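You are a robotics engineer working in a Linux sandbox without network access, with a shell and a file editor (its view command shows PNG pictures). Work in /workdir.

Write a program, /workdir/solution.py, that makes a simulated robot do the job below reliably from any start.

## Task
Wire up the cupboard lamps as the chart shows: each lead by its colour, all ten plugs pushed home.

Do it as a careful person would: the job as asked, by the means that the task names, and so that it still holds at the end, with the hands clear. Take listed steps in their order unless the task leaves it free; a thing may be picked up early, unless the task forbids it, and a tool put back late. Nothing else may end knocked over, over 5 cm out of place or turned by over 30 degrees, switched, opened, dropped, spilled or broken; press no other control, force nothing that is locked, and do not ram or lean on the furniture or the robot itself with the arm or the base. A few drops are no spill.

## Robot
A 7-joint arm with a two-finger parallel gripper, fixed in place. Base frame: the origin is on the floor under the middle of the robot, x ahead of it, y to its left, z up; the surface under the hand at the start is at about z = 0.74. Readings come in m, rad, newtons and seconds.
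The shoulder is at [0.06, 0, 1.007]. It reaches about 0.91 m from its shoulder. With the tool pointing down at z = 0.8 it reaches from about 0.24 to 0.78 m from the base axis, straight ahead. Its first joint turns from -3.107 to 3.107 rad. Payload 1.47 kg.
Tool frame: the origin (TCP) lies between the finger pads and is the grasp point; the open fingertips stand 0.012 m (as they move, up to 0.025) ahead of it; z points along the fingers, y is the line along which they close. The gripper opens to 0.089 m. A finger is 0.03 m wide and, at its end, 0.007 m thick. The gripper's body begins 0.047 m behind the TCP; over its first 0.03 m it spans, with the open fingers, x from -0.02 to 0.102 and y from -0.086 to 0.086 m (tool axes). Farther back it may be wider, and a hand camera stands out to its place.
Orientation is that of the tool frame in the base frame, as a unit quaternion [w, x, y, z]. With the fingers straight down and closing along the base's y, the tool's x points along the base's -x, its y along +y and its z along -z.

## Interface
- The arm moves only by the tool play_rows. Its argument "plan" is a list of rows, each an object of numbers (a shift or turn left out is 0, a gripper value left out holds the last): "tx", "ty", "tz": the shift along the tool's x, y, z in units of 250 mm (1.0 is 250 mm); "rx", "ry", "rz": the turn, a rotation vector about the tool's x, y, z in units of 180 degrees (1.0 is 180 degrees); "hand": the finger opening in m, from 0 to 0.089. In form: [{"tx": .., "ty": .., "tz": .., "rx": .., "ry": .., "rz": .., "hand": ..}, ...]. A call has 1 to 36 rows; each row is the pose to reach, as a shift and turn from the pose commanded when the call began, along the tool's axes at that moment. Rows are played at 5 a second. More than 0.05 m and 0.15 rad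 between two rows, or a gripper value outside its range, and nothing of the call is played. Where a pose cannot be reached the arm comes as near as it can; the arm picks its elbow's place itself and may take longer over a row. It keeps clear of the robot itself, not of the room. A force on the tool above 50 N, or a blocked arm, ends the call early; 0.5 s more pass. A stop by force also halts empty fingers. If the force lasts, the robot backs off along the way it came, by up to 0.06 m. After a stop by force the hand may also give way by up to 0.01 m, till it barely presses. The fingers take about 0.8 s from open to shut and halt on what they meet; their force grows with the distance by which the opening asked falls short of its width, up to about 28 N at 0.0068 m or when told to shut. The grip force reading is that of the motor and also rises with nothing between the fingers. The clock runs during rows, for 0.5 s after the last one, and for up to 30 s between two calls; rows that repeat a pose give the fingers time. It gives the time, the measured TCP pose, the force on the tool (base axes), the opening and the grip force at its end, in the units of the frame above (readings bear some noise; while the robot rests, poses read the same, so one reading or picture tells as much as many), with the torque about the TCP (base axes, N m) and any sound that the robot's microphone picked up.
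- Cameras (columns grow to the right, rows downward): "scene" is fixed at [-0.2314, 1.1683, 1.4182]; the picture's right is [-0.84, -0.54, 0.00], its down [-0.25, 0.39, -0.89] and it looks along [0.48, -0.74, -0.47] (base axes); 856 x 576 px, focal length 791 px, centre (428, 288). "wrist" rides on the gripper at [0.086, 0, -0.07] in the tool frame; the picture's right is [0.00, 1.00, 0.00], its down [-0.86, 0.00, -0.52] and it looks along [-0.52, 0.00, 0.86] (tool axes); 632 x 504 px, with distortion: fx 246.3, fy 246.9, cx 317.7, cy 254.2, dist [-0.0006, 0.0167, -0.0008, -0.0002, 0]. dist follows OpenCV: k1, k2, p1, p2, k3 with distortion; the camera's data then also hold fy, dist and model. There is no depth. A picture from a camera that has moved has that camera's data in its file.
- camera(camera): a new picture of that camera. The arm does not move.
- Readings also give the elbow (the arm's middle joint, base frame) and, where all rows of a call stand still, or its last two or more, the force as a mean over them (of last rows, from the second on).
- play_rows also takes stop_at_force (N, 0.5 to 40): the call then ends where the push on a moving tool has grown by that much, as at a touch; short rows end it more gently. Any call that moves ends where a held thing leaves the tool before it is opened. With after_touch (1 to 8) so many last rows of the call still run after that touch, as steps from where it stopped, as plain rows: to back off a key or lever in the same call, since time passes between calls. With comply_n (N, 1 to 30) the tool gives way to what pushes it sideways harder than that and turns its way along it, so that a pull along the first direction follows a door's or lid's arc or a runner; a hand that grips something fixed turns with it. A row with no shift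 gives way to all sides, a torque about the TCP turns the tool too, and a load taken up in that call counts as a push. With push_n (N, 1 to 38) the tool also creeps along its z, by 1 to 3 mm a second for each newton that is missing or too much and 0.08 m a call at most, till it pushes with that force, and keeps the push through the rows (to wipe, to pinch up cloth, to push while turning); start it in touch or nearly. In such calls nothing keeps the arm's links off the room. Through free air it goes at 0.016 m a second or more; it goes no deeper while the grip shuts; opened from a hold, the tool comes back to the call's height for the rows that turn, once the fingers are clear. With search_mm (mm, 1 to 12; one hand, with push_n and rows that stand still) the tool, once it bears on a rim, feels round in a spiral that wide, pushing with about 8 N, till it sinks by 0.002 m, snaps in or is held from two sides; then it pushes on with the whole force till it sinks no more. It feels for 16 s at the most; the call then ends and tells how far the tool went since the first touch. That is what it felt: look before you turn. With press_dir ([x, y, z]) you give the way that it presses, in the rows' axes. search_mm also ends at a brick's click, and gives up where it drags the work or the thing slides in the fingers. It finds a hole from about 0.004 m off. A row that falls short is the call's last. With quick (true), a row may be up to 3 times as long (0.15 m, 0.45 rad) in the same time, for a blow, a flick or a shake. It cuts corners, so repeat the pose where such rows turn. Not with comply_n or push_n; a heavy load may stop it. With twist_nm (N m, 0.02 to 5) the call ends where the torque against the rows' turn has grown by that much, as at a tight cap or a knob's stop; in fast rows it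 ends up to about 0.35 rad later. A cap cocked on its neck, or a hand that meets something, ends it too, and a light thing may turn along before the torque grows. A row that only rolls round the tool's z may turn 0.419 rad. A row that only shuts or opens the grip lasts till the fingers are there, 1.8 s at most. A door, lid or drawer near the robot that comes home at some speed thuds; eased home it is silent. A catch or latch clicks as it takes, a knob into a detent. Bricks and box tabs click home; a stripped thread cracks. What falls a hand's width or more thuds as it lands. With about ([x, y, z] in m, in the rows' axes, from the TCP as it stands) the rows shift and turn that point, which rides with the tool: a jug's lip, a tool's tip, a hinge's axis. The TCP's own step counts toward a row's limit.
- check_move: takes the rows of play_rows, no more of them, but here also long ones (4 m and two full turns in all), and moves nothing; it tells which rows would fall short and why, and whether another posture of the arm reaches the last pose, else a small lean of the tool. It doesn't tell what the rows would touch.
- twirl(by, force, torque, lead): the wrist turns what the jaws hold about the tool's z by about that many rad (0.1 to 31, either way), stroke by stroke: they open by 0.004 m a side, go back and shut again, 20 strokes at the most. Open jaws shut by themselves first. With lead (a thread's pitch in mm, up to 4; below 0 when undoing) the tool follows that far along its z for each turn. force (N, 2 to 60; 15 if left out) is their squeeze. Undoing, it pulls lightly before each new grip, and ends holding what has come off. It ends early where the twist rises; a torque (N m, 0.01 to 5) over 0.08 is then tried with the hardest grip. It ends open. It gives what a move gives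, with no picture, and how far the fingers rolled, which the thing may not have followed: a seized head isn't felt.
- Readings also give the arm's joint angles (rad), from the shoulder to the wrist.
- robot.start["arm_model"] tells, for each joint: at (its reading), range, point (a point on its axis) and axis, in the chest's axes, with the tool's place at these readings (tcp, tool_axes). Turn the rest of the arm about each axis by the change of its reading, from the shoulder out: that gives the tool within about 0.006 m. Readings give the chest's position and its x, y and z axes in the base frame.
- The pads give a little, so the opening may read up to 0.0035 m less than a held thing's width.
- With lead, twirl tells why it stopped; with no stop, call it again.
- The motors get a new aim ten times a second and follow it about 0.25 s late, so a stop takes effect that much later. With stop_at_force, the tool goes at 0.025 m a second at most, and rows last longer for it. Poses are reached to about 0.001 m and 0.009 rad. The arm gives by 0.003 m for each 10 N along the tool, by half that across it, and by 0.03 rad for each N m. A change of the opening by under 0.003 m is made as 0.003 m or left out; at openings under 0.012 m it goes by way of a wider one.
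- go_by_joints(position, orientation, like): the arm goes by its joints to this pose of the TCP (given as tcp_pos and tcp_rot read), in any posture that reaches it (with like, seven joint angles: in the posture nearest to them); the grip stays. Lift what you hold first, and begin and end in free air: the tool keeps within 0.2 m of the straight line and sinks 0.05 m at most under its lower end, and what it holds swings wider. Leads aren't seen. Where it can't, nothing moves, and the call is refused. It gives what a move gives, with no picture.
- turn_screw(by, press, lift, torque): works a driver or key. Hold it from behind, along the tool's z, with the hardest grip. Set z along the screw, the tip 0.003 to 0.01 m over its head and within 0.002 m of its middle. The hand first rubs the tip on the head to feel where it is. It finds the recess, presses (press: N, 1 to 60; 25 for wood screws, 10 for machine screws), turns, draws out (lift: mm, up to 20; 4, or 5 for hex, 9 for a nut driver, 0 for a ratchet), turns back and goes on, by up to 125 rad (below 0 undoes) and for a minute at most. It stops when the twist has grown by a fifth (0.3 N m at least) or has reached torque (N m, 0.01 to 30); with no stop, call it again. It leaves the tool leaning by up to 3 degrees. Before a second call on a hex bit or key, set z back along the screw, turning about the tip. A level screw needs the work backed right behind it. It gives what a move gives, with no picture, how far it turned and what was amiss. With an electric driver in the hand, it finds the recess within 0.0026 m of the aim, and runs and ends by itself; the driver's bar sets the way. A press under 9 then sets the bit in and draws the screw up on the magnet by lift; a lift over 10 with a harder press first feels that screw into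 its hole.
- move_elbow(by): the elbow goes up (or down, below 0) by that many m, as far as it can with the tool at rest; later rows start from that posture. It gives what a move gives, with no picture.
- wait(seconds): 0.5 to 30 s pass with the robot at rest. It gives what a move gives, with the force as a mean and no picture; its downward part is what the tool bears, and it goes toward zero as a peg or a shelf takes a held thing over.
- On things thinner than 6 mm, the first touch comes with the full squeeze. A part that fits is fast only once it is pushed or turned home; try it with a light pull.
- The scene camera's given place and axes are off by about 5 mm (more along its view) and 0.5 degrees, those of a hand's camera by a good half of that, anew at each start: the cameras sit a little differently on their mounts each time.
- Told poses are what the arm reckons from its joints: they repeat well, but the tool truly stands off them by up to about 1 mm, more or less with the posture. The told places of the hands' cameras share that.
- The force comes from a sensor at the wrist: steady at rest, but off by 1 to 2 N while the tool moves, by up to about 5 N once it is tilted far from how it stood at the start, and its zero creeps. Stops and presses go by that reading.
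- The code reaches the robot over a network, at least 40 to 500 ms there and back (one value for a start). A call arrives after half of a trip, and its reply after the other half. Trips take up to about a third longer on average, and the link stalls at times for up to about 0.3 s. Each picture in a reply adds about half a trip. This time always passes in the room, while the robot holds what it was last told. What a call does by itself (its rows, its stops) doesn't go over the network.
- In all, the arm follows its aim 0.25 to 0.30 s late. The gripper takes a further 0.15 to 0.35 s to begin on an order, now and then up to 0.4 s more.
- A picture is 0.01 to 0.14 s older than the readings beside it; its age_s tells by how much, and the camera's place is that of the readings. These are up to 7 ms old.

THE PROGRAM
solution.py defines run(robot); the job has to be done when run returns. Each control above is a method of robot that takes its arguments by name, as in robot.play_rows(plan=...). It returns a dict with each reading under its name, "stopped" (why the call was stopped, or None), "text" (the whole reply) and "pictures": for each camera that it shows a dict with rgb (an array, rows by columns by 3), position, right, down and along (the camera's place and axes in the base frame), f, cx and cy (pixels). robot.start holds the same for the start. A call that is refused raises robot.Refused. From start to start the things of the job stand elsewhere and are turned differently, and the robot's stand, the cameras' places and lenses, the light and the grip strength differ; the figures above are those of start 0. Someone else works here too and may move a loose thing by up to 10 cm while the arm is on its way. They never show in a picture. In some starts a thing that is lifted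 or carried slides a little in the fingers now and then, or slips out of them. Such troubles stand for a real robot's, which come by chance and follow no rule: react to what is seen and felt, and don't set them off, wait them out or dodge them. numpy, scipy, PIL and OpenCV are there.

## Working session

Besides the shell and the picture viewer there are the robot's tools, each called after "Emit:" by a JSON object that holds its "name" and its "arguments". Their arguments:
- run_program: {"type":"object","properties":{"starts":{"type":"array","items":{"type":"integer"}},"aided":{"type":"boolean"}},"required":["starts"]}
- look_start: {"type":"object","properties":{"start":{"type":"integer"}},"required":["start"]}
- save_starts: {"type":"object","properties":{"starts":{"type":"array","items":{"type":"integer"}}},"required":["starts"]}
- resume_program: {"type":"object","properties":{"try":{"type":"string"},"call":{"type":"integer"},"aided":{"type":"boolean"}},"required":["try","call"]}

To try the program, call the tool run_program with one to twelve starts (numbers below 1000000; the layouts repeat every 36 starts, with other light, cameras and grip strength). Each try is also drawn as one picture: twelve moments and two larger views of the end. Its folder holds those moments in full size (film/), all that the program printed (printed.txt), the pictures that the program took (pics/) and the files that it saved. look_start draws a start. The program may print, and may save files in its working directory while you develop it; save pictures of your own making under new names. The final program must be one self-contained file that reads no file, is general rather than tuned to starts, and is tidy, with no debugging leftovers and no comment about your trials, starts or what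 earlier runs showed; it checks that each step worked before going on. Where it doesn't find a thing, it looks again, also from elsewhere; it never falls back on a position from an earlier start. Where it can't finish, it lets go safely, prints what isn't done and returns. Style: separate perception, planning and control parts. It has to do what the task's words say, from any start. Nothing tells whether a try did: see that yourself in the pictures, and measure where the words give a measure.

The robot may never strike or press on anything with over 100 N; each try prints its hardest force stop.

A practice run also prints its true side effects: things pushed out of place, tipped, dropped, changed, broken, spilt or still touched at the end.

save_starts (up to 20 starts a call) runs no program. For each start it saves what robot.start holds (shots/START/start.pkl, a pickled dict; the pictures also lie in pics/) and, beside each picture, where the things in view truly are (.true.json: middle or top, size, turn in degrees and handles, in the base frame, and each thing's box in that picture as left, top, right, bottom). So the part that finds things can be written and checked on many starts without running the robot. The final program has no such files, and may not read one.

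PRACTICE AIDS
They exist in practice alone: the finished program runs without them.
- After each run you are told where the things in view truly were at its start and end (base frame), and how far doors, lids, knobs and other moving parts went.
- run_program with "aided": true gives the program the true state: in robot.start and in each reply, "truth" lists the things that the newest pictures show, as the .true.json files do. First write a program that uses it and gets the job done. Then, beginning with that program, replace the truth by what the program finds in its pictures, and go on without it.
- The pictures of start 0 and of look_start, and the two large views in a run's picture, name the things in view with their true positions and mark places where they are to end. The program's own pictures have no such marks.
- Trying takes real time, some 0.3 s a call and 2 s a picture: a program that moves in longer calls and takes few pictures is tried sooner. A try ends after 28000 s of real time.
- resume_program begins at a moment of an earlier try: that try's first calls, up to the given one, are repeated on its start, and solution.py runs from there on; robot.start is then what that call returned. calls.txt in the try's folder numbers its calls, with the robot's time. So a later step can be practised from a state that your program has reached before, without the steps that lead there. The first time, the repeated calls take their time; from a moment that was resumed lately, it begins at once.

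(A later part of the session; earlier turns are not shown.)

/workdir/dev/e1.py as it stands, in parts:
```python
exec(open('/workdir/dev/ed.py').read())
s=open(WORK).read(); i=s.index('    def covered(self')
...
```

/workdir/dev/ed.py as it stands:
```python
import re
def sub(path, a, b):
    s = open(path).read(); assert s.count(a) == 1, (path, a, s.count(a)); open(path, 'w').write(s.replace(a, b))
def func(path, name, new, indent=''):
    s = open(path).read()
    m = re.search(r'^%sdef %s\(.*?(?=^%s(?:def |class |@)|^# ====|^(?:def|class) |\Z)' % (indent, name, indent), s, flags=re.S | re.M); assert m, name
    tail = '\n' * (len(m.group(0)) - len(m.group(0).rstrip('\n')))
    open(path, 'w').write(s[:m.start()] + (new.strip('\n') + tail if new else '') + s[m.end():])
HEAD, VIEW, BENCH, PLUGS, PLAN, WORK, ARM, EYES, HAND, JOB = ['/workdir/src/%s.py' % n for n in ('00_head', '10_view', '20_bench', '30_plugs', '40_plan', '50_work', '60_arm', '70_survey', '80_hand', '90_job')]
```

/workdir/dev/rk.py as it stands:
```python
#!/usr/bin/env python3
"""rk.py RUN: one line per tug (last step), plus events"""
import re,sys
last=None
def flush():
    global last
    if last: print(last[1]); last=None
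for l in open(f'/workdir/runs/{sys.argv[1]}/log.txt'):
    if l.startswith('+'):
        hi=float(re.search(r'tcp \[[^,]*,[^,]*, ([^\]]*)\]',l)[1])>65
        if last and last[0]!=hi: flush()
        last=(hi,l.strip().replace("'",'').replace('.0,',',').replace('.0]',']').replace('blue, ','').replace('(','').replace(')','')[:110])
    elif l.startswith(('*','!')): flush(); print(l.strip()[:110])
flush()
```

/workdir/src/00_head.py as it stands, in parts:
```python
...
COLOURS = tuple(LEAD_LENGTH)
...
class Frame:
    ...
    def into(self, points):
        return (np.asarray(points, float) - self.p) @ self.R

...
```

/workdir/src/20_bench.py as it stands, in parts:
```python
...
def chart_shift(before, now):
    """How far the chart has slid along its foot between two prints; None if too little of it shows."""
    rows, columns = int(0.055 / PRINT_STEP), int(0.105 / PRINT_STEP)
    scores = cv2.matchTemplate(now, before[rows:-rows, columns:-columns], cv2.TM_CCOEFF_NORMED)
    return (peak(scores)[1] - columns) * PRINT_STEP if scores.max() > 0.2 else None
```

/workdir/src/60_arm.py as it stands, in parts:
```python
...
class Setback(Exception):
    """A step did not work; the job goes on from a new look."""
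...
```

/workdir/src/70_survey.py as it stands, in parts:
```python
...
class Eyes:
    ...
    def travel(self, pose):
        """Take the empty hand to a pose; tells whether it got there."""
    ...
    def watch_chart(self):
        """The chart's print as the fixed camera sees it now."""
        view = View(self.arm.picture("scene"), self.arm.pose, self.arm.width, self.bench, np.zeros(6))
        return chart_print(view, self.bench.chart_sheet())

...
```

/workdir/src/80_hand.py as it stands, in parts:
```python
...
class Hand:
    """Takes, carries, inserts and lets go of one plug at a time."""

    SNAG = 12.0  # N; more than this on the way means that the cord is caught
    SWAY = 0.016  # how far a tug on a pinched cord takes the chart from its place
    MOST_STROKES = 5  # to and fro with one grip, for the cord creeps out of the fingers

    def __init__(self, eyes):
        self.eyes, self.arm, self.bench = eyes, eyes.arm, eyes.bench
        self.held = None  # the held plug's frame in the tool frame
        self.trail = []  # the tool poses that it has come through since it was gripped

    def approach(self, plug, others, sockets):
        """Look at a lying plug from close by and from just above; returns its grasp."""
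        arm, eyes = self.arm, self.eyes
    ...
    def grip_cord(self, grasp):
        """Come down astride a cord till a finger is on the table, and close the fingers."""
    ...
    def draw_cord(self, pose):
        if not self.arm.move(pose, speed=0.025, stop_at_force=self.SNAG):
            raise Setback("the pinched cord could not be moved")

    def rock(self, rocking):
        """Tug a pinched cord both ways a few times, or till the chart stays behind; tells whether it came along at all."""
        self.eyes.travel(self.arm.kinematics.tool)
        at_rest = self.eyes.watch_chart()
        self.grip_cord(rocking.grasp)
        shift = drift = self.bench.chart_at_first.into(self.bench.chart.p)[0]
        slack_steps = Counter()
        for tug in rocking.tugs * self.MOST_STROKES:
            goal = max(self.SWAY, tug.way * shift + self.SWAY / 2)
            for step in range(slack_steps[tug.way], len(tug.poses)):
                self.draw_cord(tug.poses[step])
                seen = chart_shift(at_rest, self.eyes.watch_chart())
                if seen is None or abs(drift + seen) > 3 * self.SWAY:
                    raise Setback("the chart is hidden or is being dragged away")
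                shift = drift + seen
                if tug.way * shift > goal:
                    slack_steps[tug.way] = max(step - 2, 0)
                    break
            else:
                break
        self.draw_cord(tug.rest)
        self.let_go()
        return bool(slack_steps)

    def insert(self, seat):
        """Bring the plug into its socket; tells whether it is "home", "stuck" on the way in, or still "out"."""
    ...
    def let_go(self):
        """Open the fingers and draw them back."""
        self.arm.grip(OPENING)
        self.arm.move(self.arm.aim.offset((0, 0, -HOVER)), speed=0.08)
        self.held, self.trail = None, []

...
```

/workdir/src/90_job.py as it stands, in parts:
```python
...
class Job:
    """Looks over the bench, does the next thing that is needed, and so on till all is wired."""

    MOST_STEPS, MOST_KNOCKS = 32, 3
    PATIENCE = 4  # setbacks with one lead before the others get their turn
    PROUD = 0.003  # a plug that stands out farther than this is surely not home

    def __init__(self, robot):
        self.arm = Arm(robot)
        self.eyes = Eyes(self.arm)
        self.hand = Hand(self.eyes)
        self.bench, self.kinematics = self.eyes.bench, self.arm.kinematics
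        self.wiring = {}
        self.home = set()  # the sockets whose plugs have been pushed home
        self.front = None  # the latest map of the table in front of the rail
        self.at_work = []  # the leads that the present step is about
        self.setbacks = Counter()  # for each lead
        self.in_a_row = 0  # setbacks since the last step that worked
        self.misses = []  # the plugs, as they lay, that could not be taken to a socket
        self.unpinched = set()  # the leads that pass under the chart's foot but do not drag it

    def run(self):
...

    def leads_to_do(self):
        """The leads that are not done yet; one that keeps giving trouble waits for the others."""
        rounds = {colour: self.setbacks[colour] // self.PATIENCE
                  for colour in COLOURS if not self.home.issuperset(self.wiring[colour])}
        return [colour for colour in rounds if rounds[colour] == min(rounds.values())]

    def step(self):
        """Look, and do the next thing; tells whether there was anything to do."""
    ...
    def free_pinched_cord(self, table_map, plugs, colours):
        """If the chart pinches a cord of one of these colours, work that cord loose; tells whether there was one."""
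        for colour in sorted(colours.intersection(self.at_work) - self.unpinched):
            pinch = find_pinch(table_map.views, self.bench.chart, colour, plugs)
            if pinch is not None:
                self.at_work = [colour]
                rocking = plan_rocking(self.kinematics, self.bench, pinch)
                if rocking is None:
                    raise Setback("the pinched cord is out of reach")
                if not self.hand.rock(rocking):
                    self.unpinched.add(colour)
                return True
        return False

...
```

```bash
cd /workdir; python3 - <<'E'
exec(open('/workdir/dev/ed.py').read())
sub(HAND,"    MOST_STROKES = 5  # to and fro with one grip, for the cord creeps out of the fingers\n","    MOST_STROKES = 20  # to and fro with one grip\n")
func(HAND,'rock','''
    def rock(self, rocking):
        """Tug a pinched cord both ways till the chart stays behind; tells whether the chart came along at all."""
        self.eyes.travel(self.arm.kinematics.tool)
        at_rest = self.eyes.watch_chart()
        self.grip_cord(rocking.grasp)
        shifts = [self.bench.chart_at_first.into(self.bench.chart.p)[0]]
        slack_steps = Counter()
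        for tug in rocking.tugs * self.MOST_STROKES:
            goal = max(self.SWAY, tug.way * shifts[-1] + self.SWAY / 2)
            for step in range(slack_steps[tug.way], len(tug.poses)):
                self.draw_cord(tug.poses[step])
                seen = chart_shift(at_rest, self.eyes.watch_chart())
                if seen is None or abs(shifts[0] + seen) > 3 * self.SWAY:
                    raise Setback("the chart is hidden or is being dragged away")
                shifts.append(shifts[0] + seen)
                if tug.way * shifts[-1] > goal:
                    slack_steps[tug.way] = max(step - 2, 0)
                    break
            else:
                break
        self.draw_cord(tug.rest)
        self.let_go()
        return np.ptp(shifts) > self.SWAY / 3
''','    ')
sub(JOB,"    MOST_STEPS, MOST_KNOCKS = 32, 3\n","    MOST_STEPS, MOST_KNOCKS, MOST_ROCKINGS = 32, 3, 3\n")
sub(JOB,"""        self.unpinched = set()  # the leads that pass under the chart's foot but do not drag it
""","""        self.rockings = Counter()  # for each lead, how often its cord was found pinched by the chart
        self.unpinched = set()  # the leads that pass under the chart's foot but do not drag it
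""")
func(JOB,'leads_to_do','''
    def leads_to_do(self):
        """The leads that are neither done nor stuck for good; one that keeps giving trouble waits for the others."""
        rounds = {colour: self.setbacks[colour] // self.PATIENCE for colour in COLOURS
                  if not self.home.issuperset(self.wiring[colour]) and self.rockings[colour] <= self.MOST_ROCKINGS}
        return [colour for colour in rounds if rounds[colour] == min(rounds.values())]
''','    ')
sub(JOB,"""                self.at_work = [colour]
                rocking = plan_rocking""","""                self.at_work = [colour]
                self.rockings[colour] += 1
                if self.rockings[colour] > self.MOST_ROCKINGS:
                    raise Setback("the cord does not come free of the chart")
                rocking = plan_rocking""")
E
sed -n '/def free_pinched_cord/,/return False/p' src/90_job.py; for r in 033_start41 033_start77 033_start68 032_start41; do echo $r; cat runs/$r/printed.txt | head; python3 dev/rk.py $r | cut -c1-900; done
```

```text
    def free_pinched_cord(self, table_map, plugs, colours):
        """If the chart pinches a cord of one of these colours, work that cord loose; tells whether there was one."""
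        for colour in sorted(colours.intersection(self.at_work) - self.unpinched):
            pinch = find_pinch(table_map.views, self.bench.chart, colour, plugs)
            if pinch is not None:
                self.at_work = [colour]
                self.rockings[colour] += 1
                if self.rockings[colour] > self.MOST_ROCKINGS:
                    raise Setback("the cord does not come free of the chart")
                rocking = plan_rocking(self.kinematics, self.bench, pinch)
                if rocking is None:
                    raise Setback("the pinched cord is out of reach")
                if not self.hand.rock(rocking):
                    self.unpinched.add(colour)
                return True
        return False
033_start41
Setback with blue: the fingers did not close on the cord.
Setback with blue: no plug that can be taken is in sight.
Setback with blue: no plug that can be taken is in sight.
Not done: no plug is home in power unit OUT, dimmer IN, dimmer OUT, splitter IN, splitter A, splitter B, splitter C, sink lamp, rack lamp, coffee lamp.
* pinch blue 0.183 chart [0.8489, 0.2585, 0.74] -100.0343
+ tcp [286, -9, 93] w 0.0012 shift 0.0253 [[-3, -65], [329, 67], wiri, [30, 96]]
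+ tcp [58, -43, 42] w 0.0012 shift -0.0219 [[-137, -131], [255, 59], wiri, [-20, 90]]
+ tcp [296, -8, 93] w 0.0012 shift 0.02 [[9, -69], [272, 117], wiri, [27, 98]]
+ tcp [57, -43, 42] w 0.0012 shift -0.0245 [[-102, -126], [230, 82], wiri, [-19, 96]]
+ tcp [319, -9, 93] w 0.0012 shift 0.0226 [[30, -65], [249, 128], wiri, [34, 103]]
+ tcp [58, -42, 42] w 0.0012 shift -0.0213 [[-74, -123], [228, 81], wiri, [-12, 100]]
+ tcp [341, -9, 92] w 0.0007 shift 0.0234 [[52, -63], [254, 119], wiri, [37, 105]]
+ tcp [46, -42, 42] w 0.0007 shift -0.0206 [[-54, -122], [225, 66], wiri, [-12, 98]]
+ tcp [352, -8, 93] w 0.0007 shift 0.0162 [[66, -72], [249, 107], wiri, [29, 105]]
+ tcp [47, -43, 42] w 0.0007 shift -0.0201 [[-26, -121], [192, 79], wiri, [-10, 99]]
+ tcp [363, -9, 93] w 0.0005 shift 0.0171 [[77, -72], [250, 103], wiri, [30, 105]]
+ tcp [46, -42, 42] w 0.0005 shift -0.0184 [[196, 74], wiri, [-8, 100]]
+ tcp [373, -8, 92] w 0.0005 shift 0.0165 [[89, -68], [251, 95], wiri, [30, 106]]
+ tcp [36, -43, 42] w 0.0005 shift -0.02 [[194, 63], wiri, [-11, 100]]
+ tcp [384, -9, 92] w 0.0005 shift 0.0161 [[101, -71], [249, 87], wiri, [29, 106]]
+ tcp [36, -42, 42] w 0.0005 shift -0.018 [[198, 59], wiri, [-7, 101]]
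+ tcp [407, -9, 93] w 0.0005 shift 0.0241 [[123, -67], [258, 82], wiri, [39, 106]]
+ tcp [25, -43, 43] w 0.0005 shift -0.0195 [[35, -116], [214, 38], wiri, [-10, 99]]
+ tcp [406, -9, 92] w 0.0005 shift 0.0161 [[125, -72], [247, 69], wiri, [29, 105]]
+ tcp [25, -43, 42] w 0.0005 shift -0.0178 [[35, -116], [207, 41], wiri, [-7, 101]]
+ tcp [417, -9, 93] w 0.0005 shift 0.021 [[135, -68], [253, 68], wiri, [35, 106]]
+ tcp [14, -42, 43] w 0.0005 shift -0.0219 [[45, -114], [206, 31], wiri, [-12, 99]]
+ tcp [417, -9, 93] w 0.0005 shift 0.0171 [[136, -71], [248, 62], wiri, [30, 105]]
+ tcp [14, -43, 42] w 0.0005 shift -0.0195 [[44, -115], [209, 30], wiri, [-8, 102]]
+ tcp [428, -9, 93] w 0.0005 shift 0.0173 [[145, -68], [252, 55], wiri, [31, 106]]
+ tcp [3, -43, 42] w 0.0005 shift -0.0206 [[49, -114], [204, 22], wiri, [-10, 101]]
+ tcp [439, -9, 93] w 0.0005 shift 0.018 [[157, -67], [242, 48], wiri, [32, 106]]
+ tcp [3, -42, 42] w 0.0005 shift -0.0173 [[54, -113], [210, 19], wiri, [-5, 104]]
+ tcp [450, -9, 92] w 0.0005 shift 0.0239 [[167, -64], [262, 44], wiri, [39, 108]]
+ tcp [-8, -43, 43] w 0.0005 shift -0.0212 [[203, 9], wiri, [-11, 101]]
+ tcp [450, -9, 92] w 0.0005 shift 0.0209 [[170, -68], [233, 38], wiri, [36, 106]]
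+ tcp [-8, -42, 42] w 0.0005 shift -0.0237 [[190, 14], wiri, [-12, 101]]
+ tcp [450, -9, 93] w 0.0005 shift 0.0201 [[233, 39], wiri, [34, 107]]
+ tcp [3, -42, 43] w 0.0005 shift -0.0169 [[221, -70], [202, 23], wiri, [-2, 107]]
+ tcp [450, -8, 92] w 0.0005 shift 0.0186 [[290, -50], [234, 40], wiri, [35, 109]]
+ tcp [-8, -42, 43] w 0.0005 shift -0.0225 [[187, -43], [203, 11], wiri, [-11, 102]]
+ tcp [450, -9, 93] w 0.0005 shift 0.0215 [[266, -19], [234, 37], wiri, [35, 106]]
+ tcp [-8, -42, 42] w 0.0005 shift -0.0212 [[175, -52], [192, 15], wiri, [-9, 102]]
+ tcp [450, -8, 92] w 0.0005 shift 0.0216 [[249, -22], [234, 36], wiri, [36, 106]]
+ tcp [-8, -42, 42] w 0.0005 shift -0.0215 [[173, -55], [199, 10], wiri, [-11, 101]]
* rock True
* pinch blue 0.209 chart [0.8602, 0.281, 0.74] -106.0343
+ tcp [448, -9, 128] w 0.0023 shift 0.048 [[254, -38], wiri, [52, 96]]
+ tcp [10, -44, 41] w 0.0023 shift 0.0015 [[187, -49], wiri, [1, 90]]
+ tcp [448, -9, 128] w 0.0023 shift 0.0488 [[254, -29], wiri, [52, 94]]
+ tcp [9, -44, 41] w 0.0023 shift 0.0032 [[184, -50], wiri, [3, 89]]
+ tcp [448, -9, 128] w 0.0023 shift 0.0489 [[258, -26], wiri, [52, 94]]
+ tcp [10, -44, 41] w 0.0023 shift 0.0024 [[186, -50], wiri, [2, 89]]
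+ tcp [448, -8, 127] w 0.0023 shift 0.0491 [[258, -27], wiri, [51, 93]]
+ tcp [10, -45, 41] w 0.0023 shift 0.0031 [[186, -49], wiri, [3, 89]]
+ tcp [448, -9, 128] w 0.0023 shift 0.0482 [[255, -27], wiri, [52, 95]]
+ tcp [10, -45, 40] w 0.0023 shift 0.0023 [[186, -49], wiri, [2, 89]]
+ tcp [448, -9, 128] w 0.0023 shift 0.0493 [[259, -21], wiri, [52, 94]]
+ tcp [10, -45, 41] w 0.0023 shift 0.0035 [[181, -51], wiri, [3, 89]]
+ tcp [448, -8, 127] w 0.0023 shift 0.0488 [[261, -24], wiri, [53, 95]]
+ tcp [21, -45, 40] w 0.0023 shift 0.0076 [[191, -52], wiri, [9, 92]]
+ tcp [448, -9, 128] w 0.0023 shift 0.049 [[265, -33], wiri, [53, 96]]
+ tcp [10, -44, 40] w 0.0023 shift 0.0028 [[191, -48], wiri, [2, 89]]
+ tcp [448, -9, 128] w 0.0023 shift 0.0495 [[259, -17], wiri, [53, 94]]
+ tcp [10, -45, 41] w 0.0023 shift 0.0013 [[182, -52], wiri, [0, 87]]
+ tcp [449, -9, 128] w 0.0023 shift 0.0501 [[259, -25], wiri, [52, 93]]
+ tcp [10, -44, 40] w 0.0023 shift 0.0022 [[180, -50], wiri, [2, 89]]
+ tcp [448, -9, 128] w 0.0023 shift 0.0494 [[261, -30], wiri, [53, 94]]
+ tcp [10, -44, 41] w 0.0023 shift 0.0019 [[188, -49], wiri, [2, 89]]
+ tcp [448, -9, 129] w 0.0023 shift 0.0496 [[261, -29], wiri, [53, 94]]
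+ tcp [10, -45, 40] w 0.0023 shift 0.0027 [[187, -49], wiri, [3, 90]]
+ tcp [448, -8, 127] w 0.0023 shift 0.05 [[265, -21], wiri, [53, 94]]
+ tcp [10, -44, 39] w 0.0023 shift 0.0029 [[181, -49], wiri, [2, 90]]
+ tcp [448, -9, 128] w 0.0023 shift 0.049 [[263, -25], wiri, [53, 95]]
+ tcp [11, -43, 40] w 0.0023 shift 0.0024 [[182, -50], wiri, [2, 90]]
+ tcp [448, -9, 128] w 0.0023 shift 0.0495 [[264, -26], wiri, [53, 95]]
+ tcp [10, -44, 40] w 0.0023 shift 0.0018 [[182, -50], wiri, [1, 90]]
+ tcp [448, -9, 127] w 0.0023 shift 0.0499 [[261, -31], wiri, [53, 94]]
+ tcp [10, -44, 40] w 0.0023 shift 0.0026 [[186, -49], wiri, [2, 90]]
+ tcp [448, -9, 128] w 0.0023 shift 0.0493 [[261, -31], wiri, [53, 94]]
+ tcp [10, -45, 40] w 0.0023 shift 0.0019 [[185, -50], wiri, [1, 88]]
+ tcp [437, -9, 128] w 0.0023 shift 0.0399 [[252, -27], wiri, [44, 95]]
+ tcp [20, -44, 40] w 0.0023 shift 0.0061 [[185, -52], wiri, [9, 93]]
+ tcp [448, -9, 128] w 0.0023 shift 0.0482 [[266, -33], wiri, [54, 97]]
+ tcp [21, -44, 40] w 0.0023 shift 0.0075 [[197, -49], wiri, [9, 92]]
+ tcp [448, -9, 128] w 0.0023 shift 0.0491 [[264, -26], wiri, [54, 95]]
+ tcp [10, -44, 40] w 0.0023 shift 0.0019 [[179, -51], wiri, [1, 88]]
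* rock True
* pinch blue 0.209 chart [0.8563, 0.2888, 0.74] -108.0343
! step  SETBACK the fingers did not close on the cord
* pinch blue 0.209 chart [0.8546, 0.2931, 0.74] -108.5343
+ tcp [384, -5, 101] w 0.0028 shift 0.0 [[423, 7], [213, 28], wiri, [4, 95]]
* rock False
! step  SETBACK no plug that can be taken is in sight
! step  SETBACK no plug that can be taken is in sight
033_start77
Setback with blue: the fingers did not close on the cord.
Not done: no plug is home in power unit OUT, dimmer IN, dimmer OUT, splitter IN, splitter B, splitter C, sink lamp, rack lamp.
* pinch blue 0.179 chart [0.8475, 0.2616, 0.74] -100.4915
! step  SETBACK the fingers did not close on the cord
* pinch blue 0.184 chart [0.8469, 0.2637, 0.74] -100.4915
+ tcp [268, -9, 96] w 0.0021 shift 0.019 [[-9, -73], [322, 65], wiri, [24, 97]]
+ tcp [65, -42, 43] w 0.0021 shift -0.0145 [[272, 62], wiri, [-12, 90]]
+ tcp [289, -9, 97] w 0.0021 shift 0.0247 [[11, -69], [283, 113], wiri, [30, 97]]
+ tcp [54, -44, 42] w 0.0015 shift -0.02 [[-106, -125], [242, 77], wiri, [-14, 95]]
+ tcp [312, -9, 96] w 0.0015 shift 0.0232 [[32, -67], [252, 124], wiri, [32, 103]]
+ tcp [53, -43, 42] w 0.0011 shift -0.018 [[232, 83], wiri, [-9, 100]]
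+ tcp [333, -9, 96] w 0.0008 shift 0.0225 [[55, -66], [255, 117], wiri, [33, 106]]
+ tcp [43, -43, 42] w 0.0008 shift -0.0199 [[232, 67], wiri, [-11, 99]]
+ tcp [355, -8, 96] w 0.0008 shift 0.022 [[82, -70], [253, 109], wiri, [33, 106]]
+ tcp [43, -42, 42] w 0.0008 shift -0.0156 [[232, 67], wiri, [-6, 102]]
+ tcp [378, -8, 96] w 0.0004 shift 0.0247 [[258, 101], wiri, [36, 106]]
+ tcp [32, -43, 42] w 0.0004 shift -0.0174 [[227, 54], wiri, [-8, 99]]
+ tcp [388, -8, 96] w 0.0004 shift 0.0214 [[244, 92], wiri, [32, 106]]
+ tcp [32, -42, 42] w 0.0004 shift -0.0153 [[220, 57], wiri, [-5, 102]]
+ tcp [399, -8, 96] w 0.0004 shift 0.0205 [[243, 84], wiri, [32, 107]]
+ tcp [22, -42, 43] w 0.0004 shift -0.0181 [[221, 43], wiri, [-9, 100]]
+ tcp [410, -9, 96] w 0.0004 shift 0.02 [[221, 74], wiri, [30, 105]]
+ tcp [22, -43, 43] w 0.0004 shift -0.0158 [[211, 45], wiri, [-6, 102]]
+ tcp [421, -9, 96] w 0.0004 shift 0.0241 [[248, 72], wiri, [35, 106]]
+ tcp [11, -43, 42] w 0.0004 shift -0.0229 [[215, 35], wiri, [-13, 100]]
+ tcp [421, -9, 96] w 0.0004 shift 0.0198 [[190, -46], [224, 66], wiri, [30, 104]]
+ tcp [11, -42, 43] w 0.0004 shift -0.019 [[184, -60], [213, 35], wiri, [-8, 102]]
+ tcp [476, -9, 96] w 0.0004 shift -0.0074 [[296, 43]]
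* rock True
* pinch blue None chart [0.857, 0.2722, 0.74] -104.4915
033_start68
Setback with blue: the pinched cord could not be moved.
Setback with blue: the pinched cord is out of reach.
Setback with blue: the pinched cord is out of reach.
Setback with blue: the pinched cord is out of reach.
Setback with blue: the pinched cord is out of reach.
Setback with blue: the pinched cord is out of reach.
Not done: no plug is home in power unit OUT, dimmer IN, dimmer OUT, splitter IN, splitter A, splitter B, splitter C, sink lamp, rack lamp, coffee lamp.
* pinch blue 0.135 chart [0.6825, 0.3237, 0.74] -99.0135
+ tcp [192, -5, 92] w 0.0028 shift 0.0167 [[46, -27], [396, 88], wiri, [23, 99]]
+ tcp [22, -39, 44] w 0.0028 shift -0.0189 [[-140, -31], [369, 96], wiri, [-14, 89]]
+ tcp [214, -5, 92] w 0.0028 shift 0.0165 [[66, -7], [368, 81], wiri, [22, 97]]
+ tcp [21, -39, 44] w 0.0028 shift -0.0191 [[-140, -16], [367, 97], wiri, [-14, 92]]
+ tcp [226, -5, 91] w 0.0028 shift 0.0177 [[76, -12], [374, 85], wiri, [24, 98]]
+ tcp [22, -38, 44] w 0.0024 shift -0.0174 [[-141, -22], [365, 97], wiri, [-11, 94]]
+ tcp [247, -5, 93] w 0.0024 shift 0.0253 [[99, -11], [360, 86], wiri, [32, 99]]
+ tcp [22, -39, 44] w 0.0024 shift -0.0177 [[-140, -22], [363, 99], wiri, [-10, 95]]
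+ tcp [258, -5, 91] w 0.0016 shift 0.0178 [[109, -18], [361, 86], wiri, [25, 101]]
+ tcp [11, -39, 44] w 0.0016 shift -0.0236 [[-151, -20], [356, 97], wiri, [-14, 99]]
+ tcp [291, -5, 92] w 0.0008 shift 0.0225 [[144, -21], [353, 87], wiri, [32, 104]]
+ tcp [11, -39, 44] w 0.0004 shift -0.0182 [[-151, -20], [355, 99], wiri, [-8, 100]]
+ tcp [313, -4, 91] w 0.0004 shift 0.0161 [[166, -19], [352, 88], wiri, [26, 106]]
+ tcp [0, -39, 44] w 0.0004 shift -0.0229 [[-162, -16], [347, 95], wiri, [-11, 104]]
+ tcp [336, -4, 91] w 0.0004 shift 0.0192 [[188, -18], [345, 88], wiri, [31, 109]]
+ tcp [-0, -39, 44] w 0.0 shift -0.0189 [[-161, -10], [345, 101], wiri, [-5, 107]]
! step  SETBACK the pinched cord could not be moved
* pinch blue 0.201 chart [0.6971, 0.3436, 0.74] -105.5135
! step  SETBACK the pinched cord is out of reach
* pinch blue 0.189 chart [0.697, 0.3434, 0.74] -105.5135
! step  SETBACK the pinched cord is out of reach
* pinch blue 0.181 chart [0.6971, 0.3432, 0.74] -105.5135
! step  SETBACK the pinched cord is out of reach
* pinch blue 0.201 chart [0.6971, 0.3436, 0.74] -105.5135
! step  SETBACK the pinched cord is out of reach
* pinch blue 0.191 chart [0.6977, 0.3447, 0.74] -106.0135
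! step  SETBACK the pinched cord is out of reach
032_start41
Setback with blue: no plug that can be taken is in sight.
Setback with blue: no plug that can be taken is in sight.
Setback with blue: no plug that can be taken is in sight.
Setback with blue: no plug that can be taken is in sight.
Setback with blue: no plug that can be taken is in sight.
Setback with blue: no plug that can be taken is in sight.
Setback with blue: no plug that can be taken is in sight.
Setback with blue: no plug that can be taken is in sight.
Not done: no plug is home in power unit OUT, dimmer IN, dimmer OUT, splitter IN, splitter A, splitter B, splitter C, sink lamp, rack lamp, coffee lamp.
* pinch blue 0.1786 chart [0.8487, 0.2594, 0.74] -100.0299
+ tcp [282, -9, 93] w 0.0007 shift 0.0216 [[1, -71], [327, 65], wiri, [27, 97]]
+ tcp [52, -42, 42] w 0.0007 shift -0.0234 [[-135, -130], [256, 62], wiri, [-21, 91]]
+ tcp [303, -9, 94] w 0.0007 shift 0.0178 [[23, -72], [257, 125], wiri, [27, 101]]
+ tcp [52, -43, 43] w 0.0007 shift -0.0223 [[-108, -126], [222, 90], wiri, [-16, 97]]
+ tcp [326, -8, 93] w 0.0005 shift 0.019 [[44, -70], [251, 128], wiri, [31, 103]]
+ tcp [53, -42, 42] w 0.0005 shift -0.0215 [[-93, -125], [196, 94], wiri, [-11, 100]]
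+ tcp [348, -8, 93] w 0.0005 shift 0.0227 [[66, -65], [256, 124], wiri, [38, 107]]
+ tcp [52, -42, 42] w 0.0005 shift -0.0163 [[-69, -124], [201, 85], wiri, [-5, 101]]
* rock True
* pinch blue None chart [0.8516, 0.2567, 0.74] -106.0299
! step  SETBACK no plug that can be taken is in sight
* pinch blue None chart [0.8515, 0.2557, 0.74] -105.5299
! step  SETBACK no plug that can be taken is in sight
* pinch blue None chart [0.8529, 0.2606, 0.74] -106.0299
! step  SETBACK no plug that can be taken is in sight
* pinch blue None chart [0.8528, 0.2613, 0.74] -106.0299
! step  SETBACK no plug that can be taken is in sight
* pinch blue None chart [0.8529, 0.2612, 0.74] -106.0299
! step  SETBACK no plug that can be taken is in sight
* pinch blue None chart [0.8516, 0.2563, 0.74] -106.0299
! step  SETBACK no plug that can be taken is in sight
* pinch blue None chart [0.8525, 0.2596, 0.74] -106.0299
! step  SETBACK no plug that can be taken is in sight
* pinch blue None chart [0.8516, 0.2568, 0.74] -106.0299
! step  SETBACK no plug that can be taken is in sight
```

```bash
cd /workdir; cat src/10_view.py src/20_bench.py
```

```text
# ======================================================================================
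# Perception: pictures
# ======================================================================================

@lru_cache(maxsize=4)
def pixel_rays(shape, focal, centre, dist):
    """The unit ray of each pixel, in the camera's axes."""
    matrix = np.array([[focal[0], 0, centre[0]], [0, focal[1], centre[1]], [0, 0, 1]])
    pixels = np.indices(shape)[::-1].reshape(2, -1).T.astype(np.float32)
    flat = cv2.undistortPoints(pixels[:, None], matrix, np.array(dist))[:, 0]
    return unit(np.c_[flat, np.ones(len(flat))]).reshape(*shape, 3).astype(np.float32)


def blur(image, sigma):
    return cv2.GaussianBlur(np.asarray(image, np.float32), (0, 0), sigma)


def local_mean(image, weight, sigma, default):
    """A wide weighted blur, which tends to the default where there is no weight."""
    size = image.shape[1::-1]
    weight = weight.astype(np.float32)[..., None]
    stack = cv2.resize(np.dstack([image * weight, weight]), None, fx=0.25, fy=0.25, interpolation=cv2.INTER_AREA)
    stack = blur(stack, sigma / 4)
    mean = (stack[..., :-1] + 0.01 * default) / (stack[..., -1:] + 0.01)
    return cv2.resize(mean.astype(np.float32), size)


class View:
    """One wrist picture, with its camera and what its pixels show.

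    `mount` is how the camera truly sits relative to its told place: a shift and a turn.
    """

    def __init__(self, picture, tool, opening, bench, mount):
        self.picture, self.tool, self.opening, self.bench = picture, tool, opening, bench
        self.rgb = np.asarray(picture["rgb"])
        self.shape = self.rgb.shape[:2]
        axes = np.array([picture["right"], picture["down"], picture["along"]], float).T
        self.told = Frame(np.array(picture["position"], float), Rotation.from_matrix(axes).as_matrix())
        self.camera = self.told.offset(mount[:3], mount[3:])
        self.focal = (float(picture["f"]), float(picture.get("fy", picture["f"])))
        self.centre = (float(picture["cx"]), float(picture["cy"]))
        self.dist = tuple(float(k) for k in picture.get("dist", np.zeros(5)))

    def renewed(self, mount):
        """The same picture, read with what is now known of the camera and the bench."""
        return View(self.picture, self.tool, self.opening, self.bench, mount)

    def project(self, points, camera=None):
        local = (camera or self.camera).into(points)
        depth = np.maximum(local[..., 2], 1e-3)
        x, y = np.clip(local[..., 0] / depth, -4, 4), np.clip(local[..., 1] / depth, -4, 4)
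        k1, k2, p1, p2, k3 = self.dist
        r2 = x * x + y * y
        gain = 1 + r2 * (k1 + r2 * (k2 + r2 * k3))
        bent = [x * gain + 2 * p1 * x * y + p2 * (r2 + 2 * x * x), y * gain + p1 * (r2 + 2 * y * y) + 2 * p2 * x * y]
        return np.stack(bent, axis=-1) * self.focal + self.centre

    def sample(self, image, points):
        """The image's values where a 2-D array of points shows; 0 outside the picture."""
        pixels = self.project(points).astype(np.float32)
        return cv2.remap(np.asarray(image, np.float32), pixels[..., 0], pixels[..., 1], cv2.INTER_LINEAR)

    def outline(self, parts, margin):
        """Mask of convex parts, widened by a margin in pixels."""
        mask = np.zeros(self.shape, np.uint8)
        for part in parts:
            if self.camera.into(part)[:, 2].max() > 0.02:
                cv2.fillConvexPoly(mask, cv2.convexHull(np.round(self.project(part)).astype(np.int32)), 1)
        return cv2.dilate(mask, np.ones((2 * margin + 1,) * 2, np.uint8)) > 0

    @cached_property
    def rays(self):
        return pixel_rays(self.shape, self.focal, self.centre, self.dist) @ self.camera.R.T.astype(np.float32)

    @cached_property
    def open_sight(self):
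        """The pixels that the gripper doesn't cover."""
        parts = hand_parts(self.opening)
        fingers = self.outline([self.tool.out(part) for part in parts[:6]], 6)
        palm_row = self.project(self.tool.out([0.024, 0, -0.047]))[1]
        fingers[int(min(palm_row, 0.84 * self.shape[0])):] = True
        return ~fingers

    @cached_property
    def rail_range(self):
        """For each pixel, how far away the rail or a unit on it is."""
        return self._range(self.bench.rail_boxes())

    @cached_property
    def chart_range(self):
        return self._range(self.bench.chart_boxes())

    def _range(self, boxes):
        coarse = np.ascontiguousarray(self.rays[::2, ::2])
        nearest = np.full(coarse.shape[:2], np.inf, np.float32)
        for box in boxes:
            nearest = np.minimum(nearest, box.hit(self.camera.p, coarse))
        nearest = cv2.erode(np.minimum(nearest, 9).astype(np.float32), np.ones((3, 3), np.uint8))
        return nearest.repeat(2, 0).repeat(2, 1)[:self.shape[0], :self.shape[1]]

    @cached_property
    def over_table(self):
        """The pixels in open sight whose rays end on the table top, unless something stands on it."""
        reach = (self.camera.p[2] - TABLE_Z) / np.maximum(-self.rays[..., 2], 0.02)
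        if self.bench.rail is None:
            inside = reach < 0.7
        else:
            inside = self.bench.table_margin(self.camera.p + self.rays * reach[..., None]) > 0.003
        return inside & self.open_sight & (self.chart_range > 5)

    @cached_property
    def on_table(self):
        return self.over_table & (self.rail_range > 5)

    @cached_property
    def tones(self):
        """Per pixel: log red over green, log green over blue, log brightness."""
        level = np.log(blur(self.rgb, 0.7) + 6)
        return np.dstack([level[..., 0] - level[..., 1], level[..., 1] - level[..., 2], level[..., 1]])

    @cached_property
    def wood(self):
        """The tones of the bare table near each pixel, with its light, shade and sheen."""
        region = self.on_table if self.on_table.sum() > 2000 else self.open_sight
        warmth = self.tones[..., 0] + self.tones[..., 1]
        low, high = np.percentile(warmth[region], [40, 90])
        usual = np.median(self.tones[region & (warmth >= low) & (warmth <= high)], axis=0)
        off = self.tones - usual
        bare = region & (warmth > 0.55 * (usual[0] + usual[1])) & (off[..., 0] < 0.15) & (off[..., 1] < 0.2)
        bare = cv2.erode(bare.astype(np.uint8), np.ones((3, 3), np.uint8))
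        return local_mean(self.tones, bare, 12, usual)

    @cached_property
    def relative(self):
        return self.tones - self.wood

    @cached_property
    def paleness(self):
        """0 for wood, about 1 for anything white, grey or black."""
        return -(self.relative[..., 0] + self.relative[..., 1]) / np.clip(self.wood[..., 0] + self.wood[..., 1], 0.3, 0.62)

    @cached_property
    def darkness(self):
        """How much darker each pixel is than its surroundings, for things no wider than a plug."""
        size = 2 * int(0.013 * self.focal[0] / max(self.camera.p[2] - TABLE_Z, 0.1)) + 1
        level = np.ascontiguousarray(self.tones[..., 2])
        return cv2.morphologyEx(level, cv2.MORPH_BLACKHAT, cv2.getStructuringElement(cv2.MORPH_ELLIPSE, (size, size)))

    @cached_property
    def blueness(self):
        """About -0.5 for wood, 0 for white and 1 for blue."""
        return -(self.tones[..., 0] + self.tones[..., 1]) - 0.4 * (self.relative[..., 0] + self.relative[..., 1])

    @cached_property
    def evidence(self):
        """For each lead colour, how much each pixel shows it (0 to 1); grey counts as black too."""
        red_green, green_blue = self.relative[..., 0], self.relative[..., 1]
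        blue = ramp(self.blueness, 0.45, 0.85)
        red = ramp(red_green - 0.3 * np.maximum(green_blue, 0), 0.1, 0.36)
        yellow = ramp(green_blue - np.abs(red_green), 0.14, 0.46)
        plain = (1 - blue) * (1 - red) * (1 - yellow)
        grey = ramp(self.paleness, 0.25, 0.7) * plain
        black = np.maximum(grey, ramp(self.darkness, 0.35, 0.8) * plain)
        return {"red": red, "yellow": yellow, "blue": blue, "black": black, "grey": grey}

    def cord_evidence(self, colour):
        """The evidence for a cord, which is so thin that its blue is mixed with the wood's hue."""
        return ramp(self.blueness, 0.1, 0.6) if colour == "blue" else self.evidence[colour]

    def telling(self, colour, place=None):
        """The pixels that tell whether something of this colour is at this place, or on the table."""
        if colour in ("black", "grey"):
            mask = self.on_table
        else:
            distance = 5 if place is None else np.linalg.norm(place - self.camera.p)
            mask = self.open_sight & (self.rail_range > distance) & (self.chart_range > 5)
        seats = [self.bench.seat(socket) for socket in self.bench.plugged]
        others = [plug_box(seat).corners() for seat in seats if place is None or np.linalg.norm(seat.p - place) > 0.015]
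        return mask & ~self.outline(others, 2)


def grid(frame, xs, ys, z=0.0):
    """Points of a plane in this frame; rows go along y."""
    x, y = np.meshgrid(xs, ys)
    return frame.out(np.dstack([x, y, np.full_like(x, z)]))


def mosaic(views, images, masks, points):
    """The mean of the images over the points, nearer views counting more; and where anything was seen."""
    total = weights = 0.0
    for view, image, mask in zip(views, images, masks):
        weight = (view.sample(mask, points) > 0.99) / np.linalg.norm(points - view.camera.p, axis=-1) ** 6
        values = view.sample(image, points).reshape(*weight.shape, -1)
        total, weights = total + values * weight[..., None], weights + weight
    return (total / np.maximum(weights, 1e-9)[..., None]).astype(np.float32), weights > 0


def peak(scores):
    """Row and column of the highest score, to a fraction of a pixel."""
    index = np.unravel_index(scores.argmax(), scores.shape)
    place = np.array(index, float)
    for axis, line in enumerate((scores[:, index[1]], scores[index[0]])):
        i = index[axis]
        if 0 < i < len(line) - 1:
            place[axis] += 0.5 * (line[i - 1] - line[i + 1]) / min(line[i - 1] - 2 * line[i] + line[i + 1], -1e-9)
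    return place


# ======================================================================================
# Perception: rail, sockets, table and chart
# ======================================================================================

def match_on_table(views, images, masks, around, spans, z, pattern, pattern_spans, step=0.004):
    """Find a pattern(x, y) on a level plane, turned by up to 20 degrees from the frame `around`.

    Returns the pattern's frame and the correlation.
    """
    xs, ys = (np.arange(a, b, step) for a, b in spans)
    px, py = (np.arange(a, b, step) for a, b in pattern_spans)
    template = blur(pattern(*np.meshgrid(px, py)), 0.8)
    full_contrast = ((template - template.mean(axis=(0, 1))) ** 2).sum()
    middle = np.array([xs.mean(), ys.mean(), 0])
    best = None, -1.0

    def trial(angle):
        frame = around.offset(middle, (0, 0, angle)).offset(-middle)
        picture, _ = mosaic(views, images, masks, grid(frame, xs, ys, z))
        contrast = cv2.matchTemplate(picture, template, cv2.TM_CCOEFF) / full_contrast
        scores = np.nan_to_num(cv2.matchTemplate(picture, template, cv2.TM_CCOEFF_NORMED)) * ramp(contrast, 0.1, 0.3)
        row, column = peak(scores)
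        return frame.offset((xs[0] + column * step - px[0], ys[0] + row * step - py[0], 0)), scores.max()

    angle = 0.0
    for reach, count in ((20, 11), (2, 5), (0.5, 3)):
        for candidate in angle + np.radians(np.linspace(-reach, reach, count)):
            found = trial(candidate)
            if found[1] > best[1]:
                best, angle = found, candidate
    return best


def find_rail(views):
    """The rail's frame, to a few mm: a pale strip on the wood with one dark and five bright units."""
    def pattern(x, y):
        strip = between(x, *RAIL_SPAN) & between(y, -0.003, 0.083)
        shade = -0.2 * strip
        for index, (a, b, _) in enumerate(UNITS):
            shade[between(x, a, b) & between(y, 0, UNIT_DEPTH)] = 0.3 if index else -0.6
        return np.dstack([strip, shade])

    images = [blur(np.dstack([np.clip(view.paleness, 0, 1), np.clip(view.relative[..., 2], -0.7, 0.4)]), 1.5)
              for view in views]
    frame, score = match_on_table(
        views, images, [view.open_sight for view in views], level_frame(0, 0, TABLE_Z, -np.pi / 2),
        ((-0.92, 0.56), (0.22, 0.95)), 0.052, pattern, ((-0.16, 0.75), (-0.04, 0.125)))
    return frame if score > 0.5 else None


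def spot_sockets(view, rail, slack):
    """(socket index, pixel) of each socket's ring that the view shows within `slack` of its expected place."""
    step, half = 0.00035, 24
    radius = np.hypot(*np.meshgrid(*[np.arange(-half, half + 1) * step] * 2))
    shifts = int(slack / step)
    offsets = np.arange(-half - shifts, half + shifts + 1) * step
    grey = view.rgb.astype(np.float32).mean(axis=2)
    found = []
    for index, along in enumerate(SOCKETS.values()):
        face = rail.offset((along, 0, SOCKET_HEIGHT), (np.pi / 2, 0, 0))
        sight = face.into(view.camera.p)
        if np.linalg.norm(sight) > 0.26 or unit(sight)[2] < 0.35:
            continue
        if view.sample(view.open_sight, grid(face, [-0.008, 0.008], [-0.008, 0.008])).min() < 1:
            continue
        ring, housing = (0.75, 1.0) if index else (1.0, 0.3)
        template = blur(np.select([radius < 0.0033, radius < 0.0074], [0.0, ring], housing), 1.5)
        scores = cv2.matchTemplate(view.sample(grey, grid(face, offsets, offsets)), template, cv2.TM_CCOEFF_NORMED)
        place = peak(scores) - shifts
        if scores.max() > 0.88 and np.abs(place).max() < shifts - 1:
            found.append((index, view.project(face.out([place[1] * step, place[0] * step, 0]))))
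    return found


def fit_sockets(views, rail, mount):
    """Refine the rail's frame and the camera's mount so that all socket sightings agree.

    Returns both, and whether the sightings bear the result out.
    """
    places = np.array([(along, 0, SOCKET_HEIGHT) for along in SOCKETS.values()])
    spread = np.array([0.02, 0.02, 0.0007, 0.05] + [0.004] * 3 + [0.008] * 3)
    start, x = rail, np.r_[np.zeros(4), mount]
    for slack in (0.016, 0.014, 0.004):
        sightings = [(view, spot_sockets(view.renewed(x[4:]), rail, slack)) for view in views]
        sightings = [(view, [i for i, _ in seen], np.array([px for _, px in seen])) for view, seen in sightings if seen]
        if len(sightings) < 3:
            return start, mount, False

        def errors(x):
            sockets = start.offset(x[:3], (0, 0, x[3])).out(places)
            misses = [view.project(sockets[indices], view.told.offset(x[4:7], x[7:])) - pixels
                      for view, indices, pixels in sightings]
            return np.r_[np.concatenate(misses).ravel() / 0.5, x / spread]

        fit = least_squares(errors, x, x_scale=spread, loss="soft_l1")
        x = fit.x
        rail = start.offset(x[:3], (0, 0, x[3]))
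    seen = {index for _, indices, _ in sightings for index in indices}
    sound = len(seen) >= 6 and len(sightings) > 0.7 * len(views) and np.median(np.abs(fit.fun[:-len(x)])) < 1.2
    return rail.shifted(UP * (TABLE_Z - rail.p[2])), x[4:], sound


def find_table(views, bench):
    """The corners of the table top in the rail frame, as far as the wood can be seen to go.

    A wall may have the wood's hue, so the shorter of the two ends beyond the rail counts for both.
    """
    step = 0.004
    xs, ys = np.arange(-0.36, 0.96, step), np.arange(-0.36, -0.02, step)
    tones, seen = mosaic(views, [blur(view.tones, 1.5) for view in views], [view.open_sight for view in views],
                         grid(bench.rail, xs, ys))
    near = seen & between(xs, *RAIL_SPAN) & between(ys, -0.12, -0.03)[:, None]
    usual = np.median(tones[near], axis=0)
    wood = seen & (tones[..., 1] > 0.68 * usual[1]) & (tones[..., 0] > 0.55 * usual[0])

    def edge(is_wood, places):
        return places[np.argmax(np.cumsum(is_wood - 0.5))]

    columns = between(xs, *RAIL_SPAN)
    front = edge((wood[:, columns].sum(axis=1) / np.maximum(seen[:, columns].sum(axis=1), 1))[::-1], ys[::-1])
    share = wood[ys > front].sum(axis=0) / np.maximum(seen[ys > front].sum(axis=0), 1)
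    left, right = edge(share[xs < 0][::-1], xs[xs < 0][::-1]), edge(share[xs > 0], xs[xs > 0])
    spare = min(RAIL_SPAN[0] - left, right - RAIL_SPAN[1])
    return (RAIL_SPAN[0] - spare, front), (RAIL_SPAN[1] + spare, bench.top[1][1])


def find_chart(views, bench):
    """The frame of the chart's foot: a straight pale edge behind the rail."""
    def pattern(x, y):
        return (np.abs(x) < CHART_WIDTH / 2) & (y > 0)

    images = [np.clip(view.paleness, 0, 1) * (1 - view.evidence["blue"]) * ramp(view.relative[..., 2], -0.5, -0.15)
              for view in views]
    frame, score = match_on_table(
        views, images, [view.open_sight & (view.rail_range > 5) for view in views], bench.rail,
        ((-0.3, 0.9), (0.05, 0.4)), 0.002, pattern, ((-0.25, 0.25), (-0.028, 0.024)), step=0.003)
    return frame if score > 0.6 else None


INKS = {"black": (0.82, 0.82, 0.8), "grey": (0.36, 0.33, 0.28), "red": (0.2, 0.8, 0.78),
        "yellow": (0.0, 0.2, 0.8), "blue": (0.82, 0.6, 0.2)}  # the share of red, green and blue light they take


def read_chart(view, sheet):
    """For each colour, the two sockets that the chart joins with it; None if it can't be read.

    The chart draws the terminals side by side in the order of the sockets, each with its lead below it.
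    """
    points = grid(sheet, np.arange(-0.19, 0.2, 0.001), np.arange(0.11, 0.21, 0.001))
    picture = blur(view.sample(view.rgb, points), 0.6)
    paper = blur(cv2.morphologyEx(picture, cv2.MORPH_CLOSE, np.ones((31, 31), np.uint8)), 3)
    names = [colour for colour in COLOURS for _ in range(2)]
    votes = Counter()
    for row in 1 - picture / np.maximum(paper, 1):
        strength = row.max(axis=1)
        strokes, count = label(strength > 0.2)
        if count == len(SOCKETS):
            inks = np.array([row[np.argmax(strength * (strokes == i + 1))] for i in range(count)])
            misfit = np.linalg.norm(inks[:, None] - [INKS[name] for name in names], axis=2)
            terminals, choices = linear_sum_assignment(misfit)
            if misfit[terminals, choices].max() < 0.45:
                votes[tuple(names[i] for i in choices)] += 1
    if not votes or max(votes.values()) < max(6, 0.8 * sum(votes.values())):
        return None
    colours = max(votes, key=votes.get)
    return {colour: [socket for socket, c in zip(SOCKETS, colours) if c == colour] for colour in COLOURS}


PRINT_STEP = 0.002


def chart_print(view, sheet):
    """The lines and letters on and round the chart's face, laid flat."""
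    points = grid(sheet, np.arange(-0.31, 0.31, PRINT_STEP), np.arange(-0.05, 0.355, PRINT_STEP))
    level = np.log(np.maximum(view.sample(view.rgb.min(axis=2), points), 20))
    return blur(np.minimum(cv2.morphologyEx(level, cv2.MORPH_BLACKHAT, np.ones((7, 7), np.uint8)), 0.7), 2)


def chart_shift(before, now):
    """How far the chart has slid along its foot between two prints; None if too little of it shows."""
    rows, columns = int(0.055 / PRINT_STEP), int(0.105 / PRINT_STEP)
    scores = cv2.matchTemplate(now, before[rows:-rows, columns:-columns], cv2.TM_CCOEFF_NORMED)
    return (peak(scores)[1] - columns) * PRINT_STEP if scores.max() > 0.2 else None
```

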